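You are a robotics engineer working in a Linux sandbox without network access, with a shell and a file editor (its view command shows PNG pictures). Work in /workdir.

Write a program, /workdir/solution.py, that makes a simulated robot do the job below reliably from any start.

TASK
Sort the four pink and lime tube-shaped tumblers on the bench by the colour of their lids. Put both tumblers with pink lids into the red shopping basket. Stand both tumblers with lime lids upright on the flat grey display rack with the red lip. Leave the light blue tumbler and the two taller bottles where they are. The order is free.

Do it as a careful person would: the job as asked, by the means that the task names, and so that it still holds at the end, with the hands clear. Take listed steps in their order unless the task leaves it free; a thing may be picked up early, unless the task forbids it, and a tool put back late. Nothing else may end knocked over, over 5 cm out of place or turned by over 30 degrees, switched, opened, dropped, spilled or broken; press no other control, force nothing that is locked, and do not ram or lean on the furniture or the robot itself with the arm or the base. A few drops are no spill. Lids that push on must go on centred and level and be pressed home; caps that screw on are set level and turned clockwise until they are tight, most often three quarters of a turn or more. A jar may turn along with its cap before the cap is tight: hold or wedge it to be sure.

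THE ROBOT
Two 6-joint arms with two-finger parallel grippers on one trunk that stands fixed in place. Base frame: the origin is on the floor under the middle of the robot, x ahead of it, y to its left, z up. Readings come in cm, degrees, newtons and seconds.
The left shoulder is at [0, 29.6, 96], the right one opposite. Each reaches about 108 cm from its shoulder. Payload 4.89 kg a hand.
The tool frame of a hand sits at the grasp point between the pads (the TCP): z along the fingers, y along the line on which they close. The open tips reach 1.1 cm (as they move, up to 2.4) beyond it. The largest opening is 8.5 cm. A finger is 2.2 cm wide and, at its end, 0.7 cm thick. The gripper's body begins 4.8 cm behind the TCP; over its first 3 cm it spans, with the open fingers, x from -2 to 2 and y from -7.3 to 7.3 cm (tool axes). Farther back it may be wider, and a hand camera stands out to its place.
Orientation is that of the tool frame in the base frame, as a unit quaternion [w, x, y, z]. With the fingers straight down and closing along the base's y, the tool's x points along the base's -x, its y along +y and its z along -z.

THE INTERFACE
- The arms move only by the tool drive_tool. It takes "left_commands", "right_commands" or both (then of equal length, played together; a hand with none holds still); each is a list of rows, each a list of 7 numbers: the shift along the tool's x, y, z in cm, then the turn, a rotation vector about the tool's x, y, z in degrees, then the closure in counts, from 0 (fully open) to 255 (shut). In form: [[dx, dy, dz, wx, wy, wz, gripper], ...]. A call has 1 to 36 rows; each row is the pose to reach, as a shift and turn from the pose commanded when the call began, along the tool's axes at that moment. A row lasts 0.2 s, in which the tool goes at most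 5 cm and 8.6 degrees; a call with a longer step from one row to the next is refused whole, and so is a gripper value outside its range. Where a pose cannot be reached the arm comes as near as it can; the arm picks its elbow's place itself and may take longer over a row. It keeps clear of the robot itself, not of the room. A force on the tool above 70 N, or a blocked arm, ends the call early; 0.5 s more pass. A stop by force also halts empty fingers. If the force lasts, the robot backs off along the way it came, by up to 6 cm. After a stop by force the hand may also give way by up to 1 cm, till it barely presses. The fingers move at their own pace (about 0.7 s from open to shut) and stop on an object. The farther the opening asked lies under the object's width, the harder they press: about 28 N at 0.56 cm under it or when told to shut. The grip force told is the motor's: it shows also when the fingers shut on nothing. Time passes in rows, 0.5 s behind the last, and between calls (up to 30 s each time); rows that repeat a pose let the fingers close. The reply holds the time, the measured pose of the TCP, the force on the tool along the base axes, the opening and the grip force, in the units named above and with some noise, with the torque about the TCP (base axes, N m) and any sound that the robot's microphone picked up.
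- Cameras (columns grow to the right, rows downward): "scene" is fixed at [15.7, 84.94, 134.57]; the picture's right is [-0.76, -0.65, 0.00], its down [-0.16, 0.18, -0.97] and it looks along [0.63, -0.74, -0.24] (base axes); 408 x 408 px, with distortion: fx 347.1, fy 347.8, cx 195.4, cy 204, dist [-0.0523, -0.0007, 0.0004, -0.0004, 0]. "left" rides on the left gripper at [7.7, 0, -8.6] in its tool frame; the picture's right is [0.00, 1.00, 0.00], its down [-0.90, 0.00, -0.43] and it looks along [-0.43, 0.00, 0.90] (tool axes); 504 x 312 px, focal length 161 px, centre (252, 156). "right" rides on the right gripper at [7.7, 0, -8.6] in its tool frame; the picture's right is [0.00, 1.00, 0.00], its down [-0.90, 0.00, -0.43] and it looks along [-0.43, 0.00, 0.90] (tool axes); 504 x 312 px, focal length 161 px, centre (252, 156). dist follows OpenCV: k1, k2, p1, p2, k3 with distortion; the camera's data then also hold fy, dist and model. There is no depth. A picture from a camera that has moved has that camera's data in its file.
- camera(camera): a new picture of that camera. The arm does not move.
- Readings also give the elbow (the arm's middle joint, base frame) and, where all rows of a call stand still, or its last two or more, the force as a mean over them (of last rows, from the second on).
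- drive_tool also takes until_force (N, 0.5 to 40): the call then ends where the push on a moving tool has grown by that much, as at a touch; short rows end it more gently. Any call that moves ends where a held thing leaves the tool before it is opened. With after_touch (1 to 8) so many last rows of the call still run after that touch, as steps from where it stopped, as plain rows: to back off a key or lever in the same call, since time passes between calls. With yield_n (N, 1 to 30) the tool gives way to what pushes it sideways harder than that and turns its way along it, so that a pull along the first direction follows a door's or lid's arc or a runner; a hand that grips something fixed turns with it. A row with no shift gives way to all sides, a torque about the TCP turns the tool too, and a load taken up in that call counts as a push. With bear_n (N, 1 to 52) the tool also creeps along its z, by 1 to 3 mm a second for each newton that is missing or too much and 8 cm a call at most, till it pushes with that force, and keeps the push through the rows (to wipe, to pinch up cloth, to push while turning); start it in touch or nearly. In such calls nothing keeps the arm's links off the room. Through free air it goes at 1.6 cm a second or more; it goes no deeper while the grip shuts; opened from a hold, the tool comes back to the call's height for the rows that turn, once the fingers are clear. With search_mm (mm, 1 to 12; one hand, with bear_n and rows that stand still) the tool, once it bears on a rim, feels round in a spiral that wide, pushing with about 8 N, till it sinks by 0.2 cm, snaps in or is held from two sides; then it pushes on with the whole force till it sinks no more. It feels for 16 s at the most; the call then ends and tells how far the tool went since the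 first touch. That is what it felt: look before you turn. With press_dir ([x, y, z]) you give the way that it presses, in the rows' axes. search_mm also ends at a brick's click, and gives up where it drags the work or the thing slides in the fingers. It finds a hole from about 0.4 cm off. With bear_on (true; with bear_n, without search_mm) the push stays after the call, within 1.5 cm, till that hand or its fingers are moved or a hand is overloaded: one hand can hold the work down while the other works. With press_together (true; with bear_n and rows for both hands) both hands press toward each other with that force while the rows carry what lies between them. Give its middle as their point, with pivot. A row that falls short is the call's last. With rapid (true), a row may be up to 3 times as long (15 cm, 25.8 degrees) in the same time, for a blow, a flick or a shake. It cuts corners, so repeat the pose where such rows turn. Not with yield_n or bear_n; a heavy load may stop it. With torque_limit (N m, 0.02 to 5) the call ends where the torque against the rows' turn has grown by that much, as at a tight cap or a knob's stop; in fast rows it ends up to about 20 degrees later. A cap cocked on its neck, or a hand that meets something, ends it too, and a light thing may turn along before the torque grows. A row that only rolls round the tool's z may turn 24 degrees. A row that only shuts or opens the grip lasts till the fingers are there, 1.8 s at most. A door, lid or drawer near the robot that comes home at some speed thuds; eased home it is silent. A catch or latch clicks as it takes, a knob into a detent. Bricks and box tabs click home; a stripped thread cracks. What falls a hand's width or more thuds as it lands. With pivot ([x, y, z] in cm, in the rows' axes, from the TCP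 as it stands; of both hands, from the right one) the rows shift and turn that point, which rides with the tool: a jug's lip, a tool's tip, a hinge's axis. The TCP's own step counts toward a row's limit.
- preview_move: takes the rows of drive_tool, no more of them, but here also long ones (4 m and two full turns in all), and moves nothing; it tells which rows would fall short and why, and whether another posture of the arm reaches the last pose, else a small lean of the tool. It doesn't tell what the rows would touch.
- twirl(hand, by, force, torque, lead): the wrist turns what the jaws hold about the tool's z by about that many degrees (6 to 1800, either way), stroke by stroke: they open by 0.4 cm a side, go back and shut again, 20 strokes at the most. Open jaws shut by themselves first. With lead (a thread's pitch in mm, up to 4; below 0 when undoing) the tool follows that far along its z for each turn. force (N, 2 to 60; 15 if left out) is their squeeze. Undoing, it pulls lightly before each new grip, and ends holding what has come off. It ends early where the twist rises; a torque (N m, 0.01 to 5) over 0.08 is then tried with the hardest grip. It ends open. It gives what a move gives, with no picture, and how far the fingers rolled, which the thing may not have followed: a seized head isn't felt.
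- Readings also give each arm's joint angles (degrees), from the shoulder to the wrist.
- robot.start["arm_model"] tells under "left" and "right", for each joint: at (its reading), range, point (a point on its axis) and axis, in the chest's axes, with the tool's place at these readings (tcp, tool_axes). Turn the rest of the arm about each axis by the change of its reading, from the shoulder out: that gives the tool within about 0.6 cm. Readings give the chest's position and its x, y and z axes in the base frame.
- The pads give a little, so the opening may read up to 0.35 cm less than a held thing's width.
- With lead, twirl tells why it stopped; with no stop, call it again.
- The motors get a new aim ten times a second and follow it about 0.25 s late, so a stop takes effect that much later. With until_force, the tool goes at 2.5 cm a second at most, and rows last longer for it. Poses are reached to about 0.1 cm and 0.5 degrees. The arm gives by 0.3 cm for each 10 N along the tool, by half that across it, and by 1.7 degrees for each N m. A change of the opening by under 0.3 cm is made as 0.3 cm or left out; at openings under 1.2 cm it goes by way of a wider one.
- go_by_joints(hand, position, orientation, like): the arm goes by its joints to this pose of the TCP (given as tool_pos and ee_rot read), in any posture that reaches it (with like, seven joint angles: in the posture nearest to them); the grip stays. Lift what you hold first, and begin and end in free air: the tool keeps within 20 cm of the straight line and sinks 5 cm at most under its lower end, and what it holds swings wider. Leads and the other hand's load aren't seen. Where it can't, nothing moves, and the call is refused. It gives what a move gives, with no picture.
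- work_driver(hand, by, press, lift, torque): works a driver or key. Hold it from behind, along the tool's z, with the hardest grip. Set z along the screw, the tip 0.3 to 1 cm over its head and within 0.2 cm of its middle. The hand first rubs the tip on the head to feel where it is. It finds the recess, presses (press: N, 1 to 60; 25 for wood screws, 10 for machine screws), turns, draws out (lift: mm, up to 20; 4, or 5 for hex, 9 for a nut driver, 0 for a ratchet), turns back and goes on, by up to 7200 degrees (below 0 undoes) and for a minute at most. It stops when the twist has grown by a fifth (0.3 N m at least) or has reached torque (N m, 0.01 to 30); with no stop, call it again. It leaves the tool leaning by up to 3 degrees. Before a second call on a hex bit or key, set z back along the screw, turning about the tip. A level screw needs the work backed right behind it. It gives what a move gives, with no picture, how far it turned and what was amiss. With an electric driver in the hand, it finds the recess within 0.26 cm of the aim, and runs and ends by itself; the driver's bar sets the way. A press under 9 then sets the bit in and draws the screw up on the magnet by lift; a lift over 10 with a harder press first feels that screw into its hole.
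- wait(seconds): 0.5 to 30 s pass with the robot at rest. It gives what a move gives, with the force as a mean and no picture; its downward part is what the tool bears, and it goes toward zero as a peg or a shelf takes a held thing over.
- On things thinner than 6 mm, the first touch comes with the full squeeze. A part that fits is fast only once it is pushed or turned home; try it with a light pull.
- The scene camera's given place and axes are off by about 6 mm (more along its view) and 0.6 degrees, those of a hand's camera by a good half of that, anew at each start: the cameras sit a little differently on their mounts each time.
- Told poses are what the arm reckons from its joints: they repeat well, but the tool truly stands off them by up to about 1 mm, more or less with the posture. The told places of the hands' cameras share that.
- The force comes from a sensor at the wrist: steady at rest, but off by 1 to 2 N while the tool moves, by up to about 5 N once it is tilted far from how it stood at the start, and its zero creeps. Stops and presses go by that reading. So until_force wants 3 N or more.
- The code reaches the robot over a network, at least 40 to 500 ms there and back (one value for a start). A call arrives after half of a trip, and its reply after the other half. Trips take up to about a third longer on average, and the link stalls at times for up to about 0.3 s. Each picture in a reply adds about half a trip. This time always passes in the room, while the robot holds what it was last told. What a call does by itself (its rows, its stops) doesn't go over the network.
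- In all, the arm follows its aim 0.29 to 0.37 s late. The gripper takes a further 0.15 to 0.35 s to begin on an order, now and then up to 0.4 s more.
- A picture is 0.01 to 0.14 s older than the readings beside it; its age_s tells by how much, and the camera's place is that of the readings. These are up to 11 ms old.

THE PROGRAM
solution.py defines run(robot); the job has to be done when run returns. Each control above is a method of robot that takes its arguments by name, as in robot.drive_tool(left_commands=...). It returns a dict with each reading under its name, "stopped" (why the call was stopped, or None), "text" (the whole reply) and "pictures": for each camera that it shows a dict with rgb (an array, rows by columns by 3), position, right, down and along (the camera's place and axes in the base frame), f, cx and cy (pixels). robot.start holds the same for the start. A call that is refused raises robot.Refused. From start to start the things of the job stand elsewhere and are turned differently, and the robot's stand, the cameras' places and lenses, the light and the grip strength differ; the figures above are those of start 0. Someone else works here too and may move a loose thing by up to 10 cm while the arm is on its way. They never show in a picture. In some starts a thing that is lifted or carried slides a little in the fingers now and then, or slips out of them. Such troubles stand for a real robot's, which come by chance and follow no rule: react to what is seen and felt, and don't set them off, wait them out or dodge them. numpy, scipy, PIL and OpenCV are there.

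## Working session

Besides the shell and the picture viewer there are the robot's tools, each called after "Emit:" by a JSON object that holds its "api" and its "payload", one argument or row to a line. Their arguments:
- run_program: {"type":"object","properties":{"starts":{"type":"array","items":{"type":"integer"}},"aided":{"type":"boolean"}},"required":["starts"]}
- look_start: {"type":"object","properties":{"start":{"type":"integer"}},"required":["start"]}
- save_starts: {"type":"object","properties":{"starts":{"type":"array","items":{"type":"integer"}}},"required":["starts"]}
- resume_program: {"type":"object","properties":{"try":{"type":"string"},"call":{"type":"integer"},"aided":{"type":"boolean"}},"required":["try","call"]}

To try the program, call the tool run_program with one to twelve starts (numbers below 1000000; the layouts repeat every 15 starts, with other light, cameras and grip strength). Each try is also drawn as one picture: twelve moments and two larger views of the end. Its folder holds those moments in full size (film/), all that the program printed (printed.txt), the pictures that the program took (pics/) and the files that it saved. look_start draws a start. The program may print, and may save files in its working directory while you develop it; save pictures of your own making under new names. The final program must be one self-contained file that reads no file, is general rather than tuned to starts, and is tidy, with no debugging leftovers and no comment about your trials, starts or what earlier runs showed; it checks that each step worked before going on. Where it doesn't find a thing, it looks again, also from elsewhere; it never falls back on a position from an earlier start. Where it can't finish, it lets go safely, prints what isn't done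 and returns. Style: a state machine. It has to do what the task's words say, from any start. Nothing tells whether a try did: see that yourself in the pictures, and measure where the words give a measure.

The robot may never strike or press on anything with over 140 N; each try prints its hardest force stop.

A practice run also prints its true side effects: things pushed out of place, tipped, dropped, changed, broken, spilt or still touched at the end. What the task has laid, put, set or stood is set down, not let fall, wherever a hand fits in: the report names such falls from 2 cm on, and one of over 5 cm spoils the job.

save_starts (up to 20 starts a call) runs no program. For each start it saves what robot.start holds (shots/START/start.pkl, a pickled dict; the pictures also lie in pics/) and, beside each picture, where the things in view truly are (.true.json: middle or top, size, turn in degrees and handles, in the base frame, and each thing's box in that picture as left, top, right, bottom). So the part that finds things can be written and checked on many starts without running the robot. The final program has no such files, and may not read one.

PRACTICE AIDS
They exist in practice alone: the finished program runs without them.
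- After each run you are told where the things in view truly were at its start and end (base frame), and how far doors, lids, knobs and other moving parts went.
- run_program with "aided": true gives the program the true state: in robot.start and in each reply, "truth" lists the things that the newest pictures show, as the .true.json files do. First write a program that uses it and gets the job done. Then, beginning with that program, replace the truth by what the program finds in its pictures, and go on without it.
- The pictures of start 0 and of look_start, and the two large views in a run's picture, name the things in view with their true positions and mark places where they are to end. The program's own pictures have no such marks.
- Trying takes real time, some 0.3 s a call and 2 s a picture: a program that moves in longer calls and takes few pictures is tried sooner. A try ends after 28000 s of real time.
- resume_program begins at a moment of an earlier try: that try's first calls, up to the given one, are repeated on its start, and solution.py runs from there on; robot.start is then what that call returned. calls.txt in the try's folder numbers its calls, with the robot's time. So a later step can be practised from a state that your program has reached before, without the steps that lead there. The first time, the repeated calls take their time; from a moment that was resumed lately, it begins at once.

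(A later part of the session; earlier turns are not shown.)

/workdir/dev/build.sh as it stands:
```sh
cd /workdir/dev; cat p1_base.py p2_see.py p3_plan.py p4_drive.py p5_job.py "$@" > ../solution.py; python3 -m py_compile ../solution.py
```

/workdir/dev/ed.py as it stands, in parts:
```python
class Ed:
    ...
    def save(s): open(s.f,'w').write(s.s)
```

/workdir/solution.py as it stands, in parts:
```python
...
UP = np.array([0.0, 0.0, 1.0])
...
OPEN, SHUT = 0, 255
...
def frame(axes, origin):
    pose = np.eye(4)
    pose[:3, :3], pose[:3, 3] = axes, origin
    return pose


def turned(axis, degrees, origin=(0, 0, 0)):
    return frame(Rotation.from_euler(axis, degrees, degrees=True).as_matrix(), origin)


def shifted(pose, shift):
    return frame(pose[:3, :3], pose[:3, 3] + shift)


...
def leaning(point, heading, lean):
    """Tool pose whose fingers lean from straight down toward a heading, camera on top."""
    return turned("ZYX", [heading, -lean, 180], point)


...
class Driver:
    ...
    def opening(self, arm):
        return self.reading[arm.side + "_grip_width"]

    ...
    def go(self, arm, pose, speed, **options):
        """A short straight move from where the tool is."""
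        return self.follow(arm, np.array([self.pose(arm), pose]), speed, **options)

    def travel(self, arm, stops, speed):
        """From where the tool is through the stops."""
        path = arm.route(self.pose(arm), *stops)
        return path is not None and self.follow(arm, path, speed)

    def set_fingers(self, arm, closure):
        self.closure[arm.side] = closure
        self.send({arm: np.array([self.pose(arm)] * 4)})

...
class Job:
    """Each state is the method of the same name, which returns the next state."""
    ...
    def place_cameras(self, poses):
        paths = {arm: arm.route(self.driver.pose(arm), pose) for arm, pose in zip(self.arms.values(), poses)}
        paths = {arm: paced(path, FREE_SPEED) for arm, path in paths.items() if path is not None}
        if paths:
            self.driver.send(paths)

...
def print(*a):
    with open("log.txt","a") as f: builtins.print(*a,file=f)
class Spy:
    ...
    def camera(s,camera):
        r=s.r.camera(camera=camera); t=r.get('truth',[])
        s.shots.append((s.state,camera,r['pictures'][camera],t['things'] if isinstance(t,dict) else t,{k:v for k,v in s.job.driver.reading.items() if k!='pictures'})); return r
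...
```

```bash
cd /workdir; head -17 runs/007_start103/log.txt | cut -c1-170; grep -v -E "^[0-9]" runs/007*/log.txt | cut -c6-
```

```text
5.3 #0 survey>PLAN (0.7s) l[82.9 33.1 90. ] p[85.  -0.3 90. ] l[84.  11.6 90. ] p[90.  -7.6 90. ] B[ 91.9 -31.5] R[104.1  16.5]
5.3 #2 plan>APPROACH (0.3s) lime left [82.9 33.1 90. ] z[ 0.6 -0.2 -0.8] -> rack True [100.2  22.8  98.8] z[ 0.6 -0.2 -0.8] c0.7
9.2 #2 approach>GRIP (0.1s) [ 82.9  33.1 106.6] w8.52 F[1.5, -0.6, -0.1] at[82.5 32.9 90. ]
16.8 #4 grip>LIFT (0.0s) [82.3 32.9 96.6] w5.61 F[1.2, 0.1, -0.2]
19.0 #5 lift>CARRY (0.1s) [82.4 32.9 99.3] w5.61 F[1.4, -0.5, -2.9] seat[-3.8  0.4  5.3]
22.2 #8 carry>SET_DOWN (0.1s) [100.2  22.8 103.1] w5.61 F[1.1, -0.6, -2.5] seat[-3.8  0.4  5.3]
27.7 #10 set_down>LET_GO (0.0s) [100.2  22.8  98.8] w5.61 F[1.5, -0.7, 0.0]
32.1 #10 let_go>SURVEY (0.0s) [100.1  22.9 114. ] w8.49 F[1.3, -0.7, -0.7]
35.2 #10 survey>PLAN (0.6s) l[100.4  22.6  92.2] p[84.9 -0.4 90. ] l[83.9 11.5 90. ] p[89.9 -7.6 90. ] B[ 91.9 -31.5] R[104.   16.6]
35.2 #12 plan>APPROACH (1.0s) lime left [83.9 11.5 90. ] z[ 0.5 -0.3 -0.8] -> rack True [100.6   7.9  98.8] z[ 0.5 -0.3 -0.8] c0.7
39.9 #12 approach>GRIP (0.1s) [ 83.8  11.4 106.6] w8.49 F[0.9, -0.5, -0.3] at[83.8 11.9 90. ]
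47.6 #14 grip>LIFT (0.0s) [83.9 11.9 96.6] w5.61 F[1.8, -0.8, -0.1]
49.8 #15 lift>CARRY (0.1s) [83.9 11.9 99.3] w5.61 F[1.2, -0.6, -2.7] seat[-3.8  0.5  5.3]
52.8 #18 carry>SET_DOWN (0.1s) [100.5   7.9 103.1] w5.55 F[0.9, -0.8, -3.1] seat[-3.8  0.5  5.3]
58.4 #20 set_down>LET_GO (0.0s) [100.6   7.8  98.8] w5.55 F[0.8, -0.4, 0.4]
62.6 #20 let_go>SURVEY (0.0s) [ 98.3   8.8 114.1] w8.52 F[1.0, -1.2, -1.1]
65.7 #20 survey>PLAN (0.7s) l[100.4  22.6  92.2] p[85.  -0.3 90. ] l[100.5   7.6  92.2] p[89.9 -7.6 90. ] B[ 91.9 -31.5] R[103.9  16.6]
007_start101/log.txt:Done: 2 of 2 pink tumblers seen in the basket.
007_start101/log.txt:Done: 2 of 2 lime tumblers seen upright on the rack.
007_start103/log.txt:Done: 2 of 2 pink tumblers seen in the basket.
007_start103/log.txt:Done: 2 of 2 lime tumblers seen upright on the rack.
007_start108/log.txt:The tumbler slid in the fingers.
007_start108/log.txt:The tumbler slid in the fingers.
007_start108/log.txt:The tumbler slid in the fingers.
007_start108/log.txt:Done: 2 of 2 pink tumblers seen in the basket.
007_start108/log.txt:Done: 2 of 2 lime tumblers seen upright on the rack.
007_start112/log.txt:Done: 2 of 2 pink tumblers seen in the basket.
007_start112/log.txt:Done: 2 of 2 lime tumblers seen upright on the rack.
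```

```bash
cd /workdir; grep -E "slid|lift>|carry>|set_down|plan>" runs/007_start108/log.txt | cut -c1-150; cat > dev/shots.py <<'EOF'
import pickle,sys,glob
from PIL import Image, ImageDraw
S=pickle.load(open(glob.glob('/workdir/runs/'+sys.argv[1])[0]+'/shots.pkl','rb')); I=list(map(int,sys.argv[2:])); c=min(4,len(I))
W=Image.new('RGB',(504*c,312*((len(I)+c-1)//c)))
for k,i in enumerate(I):
    im=Image.fromarray(S[i][2]['rgb']); ImageDraw.Draw(im).text((3,3),f'{i} {S[i][0]} {S[i][1]}',fill='yellow'); W.paste(im,((k%c)*504,(k//c)*312))
W.save('/workdir/v/a.png')
EOF
```

```text
5.3 #2 plan>APPROACH (1.4s) lime left [64.3 -4.3 90. ] z[ 0.4 -0.4 -0.8] -> rack True [101.8  21.8  98.8] z[ 0.6 -0.2 -0.8] c1.0
The tumbler slid in the fingers.
20.7 #5 lift>CARRY (0.3s) [64.5 -4.2 99.3] w5.56 F[-0.7, -1.7, -3.4] seat[-5.3  0.1  6.8]
25.3 #8 carry>SET_DOWN (0.1s) [ 97.5  16.9 103.8] w5.56 F[-1.1, -1.6, -2.8] seat[-5.3  0.1  6.8]
31.0 #10 set_down>LET_GO (0.0s) [ 97.6  17.  100.6] w5.56 F[-0.8, -1.3, -0.2]
38.1 #12 plan>APPROACH (2.8s) lime left [78. 18. 90.] z[ 0.6 -0.3 -0.8] -> rack True [101.8  39.1  98.8] z[ 0.6 -0.1 -0.8] c0.8
54.5 #15 lift>CARRY (0.1s) [77.8 18.1 99.3] w5.6 F[-0.8, -1.4, -3.6] seat[-4.   0.1  5.3]
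The tumbler slid in the fingers.
58.8 #18 carry>CARRY (0.2s) [101.9  39.  103.2] w5.56 F[-0.8, -1.6, -2.6] seat[-8.9  0.8  3.9]
The tumbler slid in the fingers.
61.6 #20 carry>CARRY (0.3s) [102.4  39.6 104.8] w5.56 F[-1.4, -2.4, -3.7] seat[-10.4   0.1   6. ]
63.5 #22 carry>SET_DOWN (0.1s) [101.1  39.5 107.2] w5.56 F[-1.5, -2.2, -3.8] seat[-10.4   0.1   6. ]
69.3 #24 set_down>LET_GO (0.0s) [101.   39.5 103.8] w5.56 F[-1.7, -2.4, -1.0]
76.3 #26 plan>APPROACH (2.3s) pink right [ 71.4 -22.3  90. ] z[ 0.6  0.2 -0.8] -> basket True [ 91.8 -23.8  97. ] z[ 0.5  0.3 -0.8] c2.6
92.2 #29 lift>CARRY (0.2s) [ 71.5 -22.3  99.4] w5.53 F[0.0, -0.1, -3.5] seat[-3.9  0.1  5.2]
97.2 #32 carry>SET_DOWN (0.1s) [ 91.9 -23.9 123.9] w5.53 F[0.1, -0.6, -3.2] seat[-3.9  0.1  5.2]
104.4 #34 set_down>LET_GO (0.0s) [ 91.8 -23.7  97. ] w5.53 F[0.4, -1.2, 0.5]
111.7 #36 plan>APPROACH (1.0s) pink left [89.8 -7.2 90. ] z[ 0.1 -0.7 -0.7] -> bench True [81.   9.  96.2] z[ 0.6 -0.3 -0.7] c7.1
128.6 #39 lift>CARRY (0.2s) [92.  -3.4 99. ] w5.56 F[-0.8, -1.6, -4.2] seat[-4.3  0.1  4.6]
132.5 #42 carry>SET_DOWN (0.1s) [ 80.9   9.  102.7] w5.56 F[-0.7, -2.4, -2.6] seat[-4.3  0.1  4.6]
138.3 #44 set_down>LET_GO (0.0s) [81.   8.9 96.3] w5.56 F[-1.2, -1.9, -0.1]
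145.5 #46 plan>APPROACH (2.3s) pink right [81.1  8.8 90. ] z[ 0.4  0.4 -0.8] -> basket True [ 91.9 -36.9  97. ] z[ 0.6  0.2 -0.8] c2.9
162.3 #49 lift>CARRY (0.2s) [81.2  8.8 99.3] w5.53 F[0.4, -0.8, -3.0] seat[-3.9  0.1  5.2]
169.0 #52 carry>SET_DOWN (0.1s) [ 91.9 -36.9 124.1] w5.53 F[0.2, 0.3, -2.5] seat[-3.9  0.1  5.2]
176.2 #54 set_down>LET_GO (0.0s) [ 91.9 -36.9  97. ] w5.53 F[0.4, -0.3, -0.1]
183.3 #56 plan>REPORT (0.0s) 
```

```bash
cd /workdir; python3 - <<'EOF'
import pickle
from PIL import Image, ImageDraw
S=pickle.load(open('runs/007_start108/shots.pkl','rb'))
W=Image.new('RGB',(280*6,480))
for k,(a,b) in enumerate(((6,7),(8,9),(16,17),(18,19),(20,21),(22,23))):
    W.paste(Image.fromarray(S[a][2]['rgb']).crop((112,112,392,312)),(k*280,0))
    x={0:140,2:90}.get(k,70 if k>2 else 100); y={0:130,2:70}.get(k,0)
    W.paste(Image.fromarray(S[b][2]['rgb']).crop((x,y,x+112,y+112)).resize((280,280),Image.BICUBIC),(k*280,200))
W.save('v/a.png')
EOF
```

```text
(no output)
```

View /workdir/v/a.png

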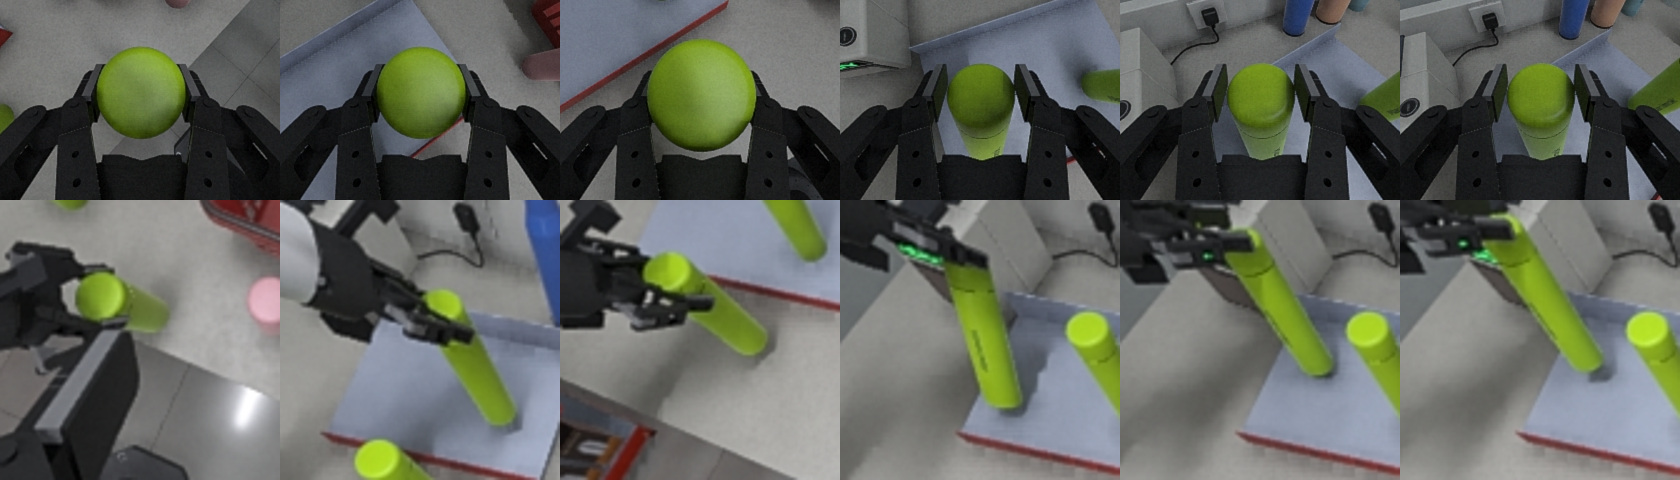

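```bash
cd /workdir/dev; cp ../solution.py ../v1_debug.py; cat > exp_grip.py <<'EOF'

def run(robot):
    np.set_printoptions(precision=2,suppress=True)
    job=Job(robot); d=job.driver; a=job.arms['left']
    job.place_cameras([x.lookout for x in job.arms.values()])
    c=np.array([76.5,34.6,89.7])
    def where():
        t=robot.camera(camera='left')['truth']; t=t['things'] if isinstance(t,dict) else t
        t=min([x for x in t if 'travel' in x['name']],key=lambda x:np.linalg.norm(x['centre']-c)); return np.array(t['centre']),t['tilt']
    for lean,depth,back in ((38,5.2,1.4),(38,5.2,.8),(38,5.2,.3),(38,5.2,-.1),(30,5,.8),(30,5,.3),(20,4.6,.5),(44,6,.7),(44,6,.2),(50,6.5,.2)):
        g=frame(np.eye(3),(*c[:2],90))@turned('z',-15)@leaning((-back,0,10-depth),0,lean)
        d.travel(a,[shifted(g,11*UP)],20); d.travel(a,[shifted(g,9*UP)],20); ok=d.go(a,g,3,until_force=6); f0=np.array(d.reading['left_force'])
        d.set_fingers(a,SHUT); w=d.opening(a); f=np.array(d.reading['left_force'])-f0
        d.go(a,shifted(g,1*UP),3); p,t=where()
        print(lean,depth,back,ok,'w',w,d.opening(a),'F',f,'moved',p-c-UP,t)
        d.go(a,shifted(g,-UP),1.2,until_force=4); d.set_fingers(a,OPEN); d.go(a,shifted(g,11*UP),10); c,t=where()
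EOF
sh build.sh exp_grip.py
```

```text
(no output)
```

Emit:
{"api": "run_program", "payload": {
  "starts": [12],
  "aided": true
}}

```text
start 12: the program ran to its end; ended at 194 s after 101 calls; force stops 0; side effects: none; picture: runs/008_start12/film.png
truly, at the start (base frame, cm): travel tumbler middle [84.1, 3.4, 89.7], turned -2.0 degrees; shopping basket middle [92.0, -26.0, 91.5], turned 90.0 degrees; travel tumbler middle [101.0, 2.3, 89.7], turned 63.0 degrees; lime travel tumbler middle [76.5, 34.6, 89.7], turned 177.0 degrees; counter display stand middle [102.0, 28.0, 83.6], turned -90.0 degrees; lime travel tumbler middle [79.2, 15.3, 89.7], turned -92.0 degrees
truly, at the end (base frame, cm): travel tumbler middle [84.1, 3.4, 89.7], turned -2.0 degrees; shopping basket middle [92.0, -26.0, 91.5], turned 90.0 degrees; travel tumbler middle [101.0, 2.3, 89.7], turned 63.0 degrees; lime travel tumbler middle [76.7, 34.7, 89.7], turned 174.0 degrees; counter display stand middle [102.0, 28.0, 83.6], turned -90.0 degrees; lime travel tumbler middle [79.2, 15.3, 89.7], turned -92.0 degrees; tumbler lid middle [76.7, 34.7, 98.5], turned 174.0 degrees; tumbler lid middle [79.2, 15.3, 98.5], turned -92.0 degrees; tumbler lid middle [84.1, 3.4, 98.5], turned -2.0 degrees; tumbler lid middle [101.0, 2.3, 98.5], turned 63.0 degrees; print key middle [111.0, 59.7, 95.1], slid to -0.0 (shut 0.0, open 0.2); shopping basket right handle middle [91.9, -9.8, 103.4], turned to 90.0 degrees (shut 90.0, open -12.0); shopping basket left handle middle [91.9, -42.2, 103.4], turned to 90.0 degrees (shut 90.0, open -12.0)
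truly, parts that move: shopping basket left handle turns from 90 (shut) to -12 (open) degrees: 90 at the start, 90 to 90 on the way, 90 at the end; shopping basket right handle turns from 90 (shut) to -12 (open) degrees: 90 at the start, 90 to 90 on the way, 90 at the end; print key slides from 0 (shut) to 2 (open) mm: -0 at the start, -0 to -0 on the way, -0 at the end
38 5.2 1.4 True w 5.56 5.56 F [ 0.1 -0.1  0.1] moved [0. 0. 0.] 1
38 5.2 0.8 True w 5.56 5.56 F [-0.1 -0.1 -0.2] moved [0.1 0.  0. ] 0
38 5.2 0.3 False w 5.56 5.56 F [0.5 0.3 1. ] moved [ 0.  -0.1 -1. ] 0
38 5.2 -0.1 False w 5.64 5.6 F [0.7 0.5 1.2] moved [ 0.1  0.  -1. ] 1
30 5 0.8 False w 5.56 5.56 F [-1.7  0.7  1.1] moved [ 0.1  0.  -0.8] 1
30 5 0.3 False w 6.24 6.24 F [0.6 0.5 1.9] moved [ 0.1  0.  -1. ] 0
20 4.6 0.5 True w 6.76 6.76 F [1.8 0.1 0.9] moved [ 0.   0.  -0.6] 0
44 6 0.7 True w 5.52 5.52 F [ 0.  -0.2 -0.4] moved [0. 0. 0.] 1
44 6 0.2 True w 5.52 5.52 F [-0.4  0.5 -0.1] moved [ 0.1  0.  -0.2] 0
50 6.5 0.2 True w 5.52 5.52 F [ 0.   0.  -0.3] moved [0. 0. 0.] 0
```

```bash
cd /workdir/dev; ls; cat build.sh; wc -l p*.py; cat p1_base.py
```

```text
aided.py
build.sh
common.py
debug.py
ed.py
exp_grip.py
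kin.py
load.py
mont.py
p1_base.py
p2_see.py
p3_plan.py
p4_drive.py
p5_job.py
shots.py
t1.py
t2.py
t3.py
t4.py
t5.py
t6.py
t7.py
t8.py
t9.py
cd /workdir/dev; cat p1_base.py p2_see.py p3_plan.py p4_drive.py p5_job.py "$@" > ../solution.py; python3 -m py_compile ../solution.py
  313 p1_base.py
  374 p2_see.py
  213 p3_plan.py
   76 p4_drive.py
  273 p5_job.py
 1249 total
"""Sorts the tumblers: pink lids into the basket, lime lids upright onto the rack.

Lengths are in cm in the base frame and poses are 4 x 4 matrices. A tumbler's frame sits
at its middle with z toward the lid; those of basket and rack sit on the bench top.
"""
from dataclasses import dataclass, field, replace
from enum import Enum, auto

import cv2
import numpy as np
from scipy.ndimage import map_coordinates
from scipy.optimize import minimize
from scipy.spatial.distance import cdist
from scipy.spatial.transform import Rotation

SIDES = ("left", "right")
UP = np.array([0.0, 0.0, 1.0])
GOAL = {"pink": "basket", "lime": "rack"}
PER_COLOUR = 2

BENCH_TOP = 80.0
RADIUS, HALF_LENGTH, LID_HEIGHT = 2.8, 10.0, 2.9
BASKET_FOOT, BASKET_MOUTH, BASKET_RIM = (17.0, 10.5), (20.2, 13.7), (21.5, 15.0)
BASKET_HEIGHT = 23.0
RACK_HALF, RACK_LIP, RACK_BACK = (20.0, 13.8), 3.5, 7.2
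FLOOR = {"bench": 0.0, "basket": 0.4, "rack": 2.2}

OPEN, SHUT = 0, 255
FULL_OPENING = 8.5


# ---------------------------------------------------------------- geometry

def unit(v):
    v = np.asarray(v, float)
    return v / np.maximum(np.linalg.norm(v, axis=-1, keepdims=True), 1e-9)


def frame(axes, origin):
    pose = np.eye(4)
    pose[:3, :3], pose[:3, 3] = axes, origin
    return pose


def turned(axis, degrees, origin=(0, 0, 0)):
    return frame(Rotation.from_euler(axis, degrees, degrees=True).as_matrix(), origin)


def shifted(pose, shift):
    return frame(pose[:3, :3], pose[:3, 3] + shift)


def to_base(pose, points):
    return points @ np.swapaxes(pose[..., :3, :3], -1, -2) + pose[..., None, :3, 3]


def to_local(pose, points):
    return (points - pose[:3, 3]) @ pose[:3, :3]


def grid(*axes):
    return np.stack(np.meshgrid(*axes, indexing="ij"), -1).reshape(-1, len(axes))


def ring(radius, height, count):
    angle = np.linspace(0, 2 * np.pi, count, endpoint=False)
    return np.column_stack([radius * np.cos(angle), radius * np.sin(angle), np.full(count, height)])


def leaning(point, heading, lean):
    """Tool pose whose fingers lean from straight down toward a heading, camera on top."""
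    return turned("ZYX", [heading, -lean, 180], point)


def standing(x, y, floor):
    return frame(np.eye(3), (x, y, BENCH_TOP + floor + HALF_LENGTH))


def lying(x, y, floor, yaw):
    """Pose of a tumbler on its side: lid toward the yaw, x axis down."""
    return turned("ZY", [yaw, 90], (x, y, BENCH_TOP + floor + RADIUS))


def outside(*gaps):
    """Signed distance to a solid from the signed distances to its pairs of faces."""
    gaps = np.array(gaps)
    return np.sqrt((np.maximum(gaps, 0) ** 2).sum(0)) + np.minimum(gaps.max(0), 0)


def rectangle_distance(p, half, corner=0.0):
    return outside(abs(p[..., 0]) - half[0] + corner, abs(p[..., 1]) - half[1] + corner) - corner


def cylinder_distance(p, radius=RADIUS, half=HALF_LENGTH):
    return outside(np.hypot(p[..., 0], p[..., 1]) - radius, abs(p[..., 2]) - half)


def basket_wall(p):
    """Level distance to the tapered wall, negative inside the basket."""
    half = [np.interp(p[..., 2], (0, BASKET_HEIGHT), ends) for ends in zip(BASKET_FOOT, BASKET_MOUTH)]
    return rectangle_distance(p, half, 3.0)


def basket_distance(p):
    wall = outside(abs(basket_wall(p)) - 0.2, p[..., 2] - BASKET_HEIGHT)
    rim = outside(abs(rectangle_distance(p, BASKET_RIM, 4.0) + 0.8) - 0.8,
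                  abs(p[..., 2] - BASKET_HEIGHT + 0.4) - 1.6)
    return np.minimum(wall, rim)


def rack_distance(p):
    along, across, height = abs(p[..., 0]) - RACK_HALF[0], p[..., 1], p[..., 2]
    return np.min([outside(along, abs(across) - RACK_HALF[1], height - FLOOR["rack"]),
                   outside(along, abs(across + RACK_HALF[1]), height - RACK_LIP),
                   outside(along, abs(across - RACK_HALF[1]), height - RACK_BACK)], axis=0)


def beads(start, end, radius, count):
    """Spheres (x, y, z, radius) strung from one point to another."""
    centres = np.linspace(start, end, count, axis=-2)
    return np.concatenate([centres, np.full(centres.shape[:-1] + (1,), radius)], -1)


def carried(poses, spheres):
    centres = to_base(poses, spheres[:, :3])
    return np.concatenate([centres, np.broadcast_to(spheres[:, 3:], centres.shape[:-1] + (1,))], -1)


def finger_spheres(opening):
    inner = opening / 2
    slide = np.sqrt(5.75 ** 2 - (inner - 0.55) ** 2) - 4.4
    parts = []
    for x, y in grid((-1, 1), (-1, 1)):
        heel = (0.9 * x, y * (inner + 2.4), slide - 4.0)
        parts += [beads((0.7 * x, y * (inner + 0.4), slide + 0.7),
                        (0.7 * x, y * (inner + 0.9), slide - 1.8), 0.45, 3),
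                  beads((1.3 * x, y * (inner + 1.0), slide - 3.2), heel, 0.7, 2),
                  beads((1.2 * x, y * (inner + 2.3), slide - 5.4), (1.2 * x, 6.2 * y, -7.9), 0.8, 3),
                  beads((1.1 * x, y * inner, slide - 4.9), (1.1 * x, 4.5 * y, -8.0), 0.9, 2)]
    return np.concatenate(parts)


HAND_BODY = np.concatenate([
    beads((0, -1.8, -8.2), (0, 1.8, -8.2), 2.2, 2),
    np.column_stack([ring(2.8, -10.2, 8), np.full(8, 1.1)]),
    beads((-4.6, 0, -8.6), (-4.6, 0, -10.3), 1.7, 2),
    beads((5.0, 0, -11.4), (6.5, 0, -10.7), 1.0, 2),
    beads((8.3, -0.7, -9.9), (8.3, 0.7, -9.9), 2.0, 2)])
TUMBLER_BODY = np.concatenate([
    beads((0, 0, RADIUS - HALF_LENGTH), (0, 0, HALF_LENGTH - RADIUS), RADIUS, 8),
    *(np.column_stack([ring(RADIUS - 0.4, end * (HALF_LENGTH - 0.4), 8), np.full(8, 0.4)])
      for end in (-1, 1))])


class Arm:
    """Closed-form kinematics of one arm, elbow up. The right arm mirrors the left."""

    def __init__(self, side, start):
        model = start["arm_model"][side]
        self.side = side
        self.flip = np.array([1.0, 1.0 if side == "left" else -1.0, 1.0])
        point = np.array(model["point"]) * self.flip
        normal = np.array(model["axis"][1]) * self.flip * self.flip[1]
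        self.base = point[0] + np.array(start["chest position"]) * self.flip
        offset = (point - point[0]) @ normal
        flat = point - np.outer(offset, normal)
        self.offsets = offset[[1, 3, 5]]
        self.upper = np.linalg.norm(flat[3] - flat[1])
        self.fore = np.linalg.norm(flat[4] - flat[3])
        span = np.array(model["tcp"]) - np.array(model["point"][5])
        self.hand = abs(span @ np.array(model["axis"][6]))
        self.link = abs(span @ np.array(model["axis"][5]))
        self.low, self.high = np.radians(np.delete(model["range"], 2, axis=0) + [2, -2]).T
        self.low[[2, 4]], self.high[4] = np.radians([10, 22]), np.radians(158)
        self.lookout = self.view_pose((65, 26, 134), -22, 39)

    def view_pose(self, point, heading, lean):
        """A pose given for the left arm, on this arm's side."""
        return leaning(np.array(point) * self.flip, heading * self.flip[1], lean)

    def solve(self, poses):
        """Joint angles for tool poses, NaN where they are out of reach."""
        poses = np.reshape(poses, (-1, 4, 4))
        x, z, p = (poses[:, :3, i] * self.flip for i in (0, 2, 3))
        w = p - self.hand * z - self.base
        with np.errstate(invalid="ignore"):
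            pan = np.arctan2(w[:, 1], w[:, 0]) - np.arcsin(self.offsets[2] / np.hypot(w[:, 0], w[:, 1]))
            ahead = np.stack([np.cos(pan), np.sin(pan), 0 * pan], 1)
            normal = np.cross(UP, ahead)
            link = unit(np.cross(z, normal))
            w = w - self.link * link
            out, up = (w * ahead).sum(1), w[:, 2]
            elbow = np.arccos((out ** 2 + up ** 2 - self.upper ** 2 - self.fore ** 2)
                              / (2 * self.upper * self.fore))
        lift = np.arctan2(out, up) - np.arctan2(self.fore * np.sin(elbow),
                                                self.upper + self.fore * np.cos(elbow))
        pitch = lift + elbow + np.arctan2(link[:, 2], (link * ahead).sum(1))
        pitch = (pitch + np.pi / 2) % (2 * np.pi) - np.pi / 2
        swing = np.arccos(np.clip(-(z * normal).sum(1), -1, 1))
        roll = np.arctan2((np.cross(link, x) * z).sum(1), -(link * x).sum(1))
        return np.stack([-pan, lift, elbow, pitch, swing, roll], 1)

    def allows(self, q):
        return ((q >= self.low) & (q <= self.high)).all(1)

    def chain(self, q):
        """Tool poses for joint angles, and spheres that cover the links up to the gripper."""
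        cos, sin = (lambda a: np.cos(a)[:, None]), (lambda a: np.sin(a)[:, None])
        ahead = np.stack([np.cos(q[:, 0]), -np.sin(q[:, 0]), 0 * q[:, 0]], 1)
        normal = np.cross(UP, ahead)
        bend = q[:, 1] + q[:, 2]
        elbow = self.base + self.upper * (ahead * sin(q[:, 1]) + UP * cos(q[:, 1]))
        wrist = elbow + self.fore * (ahead * sin(bend) + UP * cos(bend))
        link = ahead * cos(q[:, 3] - bend) + UP * sin(q[:, 3] - bend)
        z = -normal * cos(q[:, 4]) + np.cross(normal, link) * sin(q[:, 4])
        x = -link * cos(q[:, 5]) + np.cross(z, link) * sin(q[:, 5])
        upper, fore, hand = (normal * offset for offset in self.offsets)
        knuckle = wrist + hand + self.link * link
        tip = knuckle + self.hand * z
        links = np.concatenate([beads(self.base + upper, elbow + upper, 6.5, 5),
                                beads(elbow + fore, wrist + fore, 4.4, 10),
                                beads(wrist + fore + 2 * normal, wrist + hand, 4.3, 5),
                                beads(wrist + hand - 1.5 * link, knuckle, 4.3, 4),
                                beads(knuckle - 2 * z, tip - 13 * z, 4.2, 5)], 1)
        links[..., :3] *= self.flip
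        x, z, tip = x * self.flip, z * self.flip, tip * self.flip
        poses = np.tile(np.eye(4), (len(q), 1, 1))
        poses[:, :3] = np.stack([x, np.cross(z, x), z, tip], 2)
        return poses, links

    def route(self, *stops):
        """Closely spaced poses on straight legs through the stops, or None if out of reach."""
        q = self.solve(np.array(stops))
        if np.isnan(q).any():
            return None
        legs = [stops[0][None]]
        for a, b, qa, qb in zip(stops, stops[1:], q, q[1:]):
            count = 2 + int(max(np.linalg.norm(b[:3, 3] - a[:3, 3]), 20 * abs(qb - qa).max()))
            leg = self.chain(np.linspace(qa, qb, count))[0]
            turn = Rotation.from_matrix(b[:3, :3] @ a[:3, :3].T).as_rotvec()
            if abs(qb - qa)[5] < np.pi / 3:
                turns = Rotation.from_rotvec(np.linspace(0 * turn, turn, count))
                leg[:, :3, :3] = turns.as_matrix() @ a[:3, :3]
            leg[:, :3, 3] = np.linspace(a[:3, 3], b[:3, 3], count)
            legs.append(leg[1:])
        path = np.concatenate(legs)
        return path if (abs(np.diff(self.solve(path), axis=0)) < 0.5).all() else None

    def drawn_in(self, pose, direction=None):
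        """The pose, moved level toward the shoulder as far as is needed to reach it."""
        inward = unit((self.base * self.flip - pose[:3, 3]) * (1, 1, 0))
        if direction is not None:
            inward = direction * np.sign(direction @ inward)
        options = np.array([shifted(pose, inward * step) for step in np.arange(0, 20, 0.5)])
        return options[np.argmax(self.solve(options)[:, 2] > np.radians(16))]


@dataclass(eq=False)
class Tumbler:
    colour: str
    pose: np.ndarray

    @property
    def centre(self):
        return self.pose[:3, 3]

    @property
    def upright(self):
        return self.pose[2, 2] > 0.98

    @property
    def fallen(self):
        return self.pose[2, 2] < 0.7


@dataclass
class World:
    """What stands on the bench. Bystanders are (x, y, radius, height) of things to leave alone."""
    basket: np.ndarray
    rack: np.ndarray
    tumblers: list = field(default_factory=list)
    bystanders: list = field(default_factory=list)

    def without(self, tumbler):
        return replace(self, tumblers=[t for t in self.tumblers if t is not tumbler])

    def ground(self, point):
        """Names what lies under a point."""
        if basket_wall(to_local(self.basket, point)) < 0:
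            return "basket"
        return "rack" if rectangle_distance(to_local(self.rack, point), RACK_HALF) < 0 else "bench"

    def move_container(self, name, pose):
        """Puts the basket or the rack, with what it holds, at a new pose."""
        change = pose @ np.linalg.inv(getattr(self, name))
        for tumbler in self.tumblers:
            if self.ground(tumbler.centre) == name:
                tumbler.pose = change @ tumbler.pose
        setattr(self, name, pose)

    def is_sorted(self, tumbler):
        goal = GOAL[tumbler.colour]
        return self.ground(tumbler.centre) == goal and (tumbler.upright or goal == "basket")

    def clearance(self, spheres):
        """Least gap between each set of spheres and the things."""
        p = spheres[..., :3]
        gaps = [p[..., 2] - BENCH_TOP, basket_distance(to_local(self.basket, p)),
                rack_distance(to_local(self.rack, p))]
        gaps += [cylinder_distance(to_local(t.pose, p)) for t in self.tumblers]
        gaps += [cylinder_distance(p - (x, y, BENCH_TOP), radius, height)
                 for x, y, radius, height in self.bystanders]
        return (np.min(gaps, axis=0) - spheres[..., 3]).min(-1)
```

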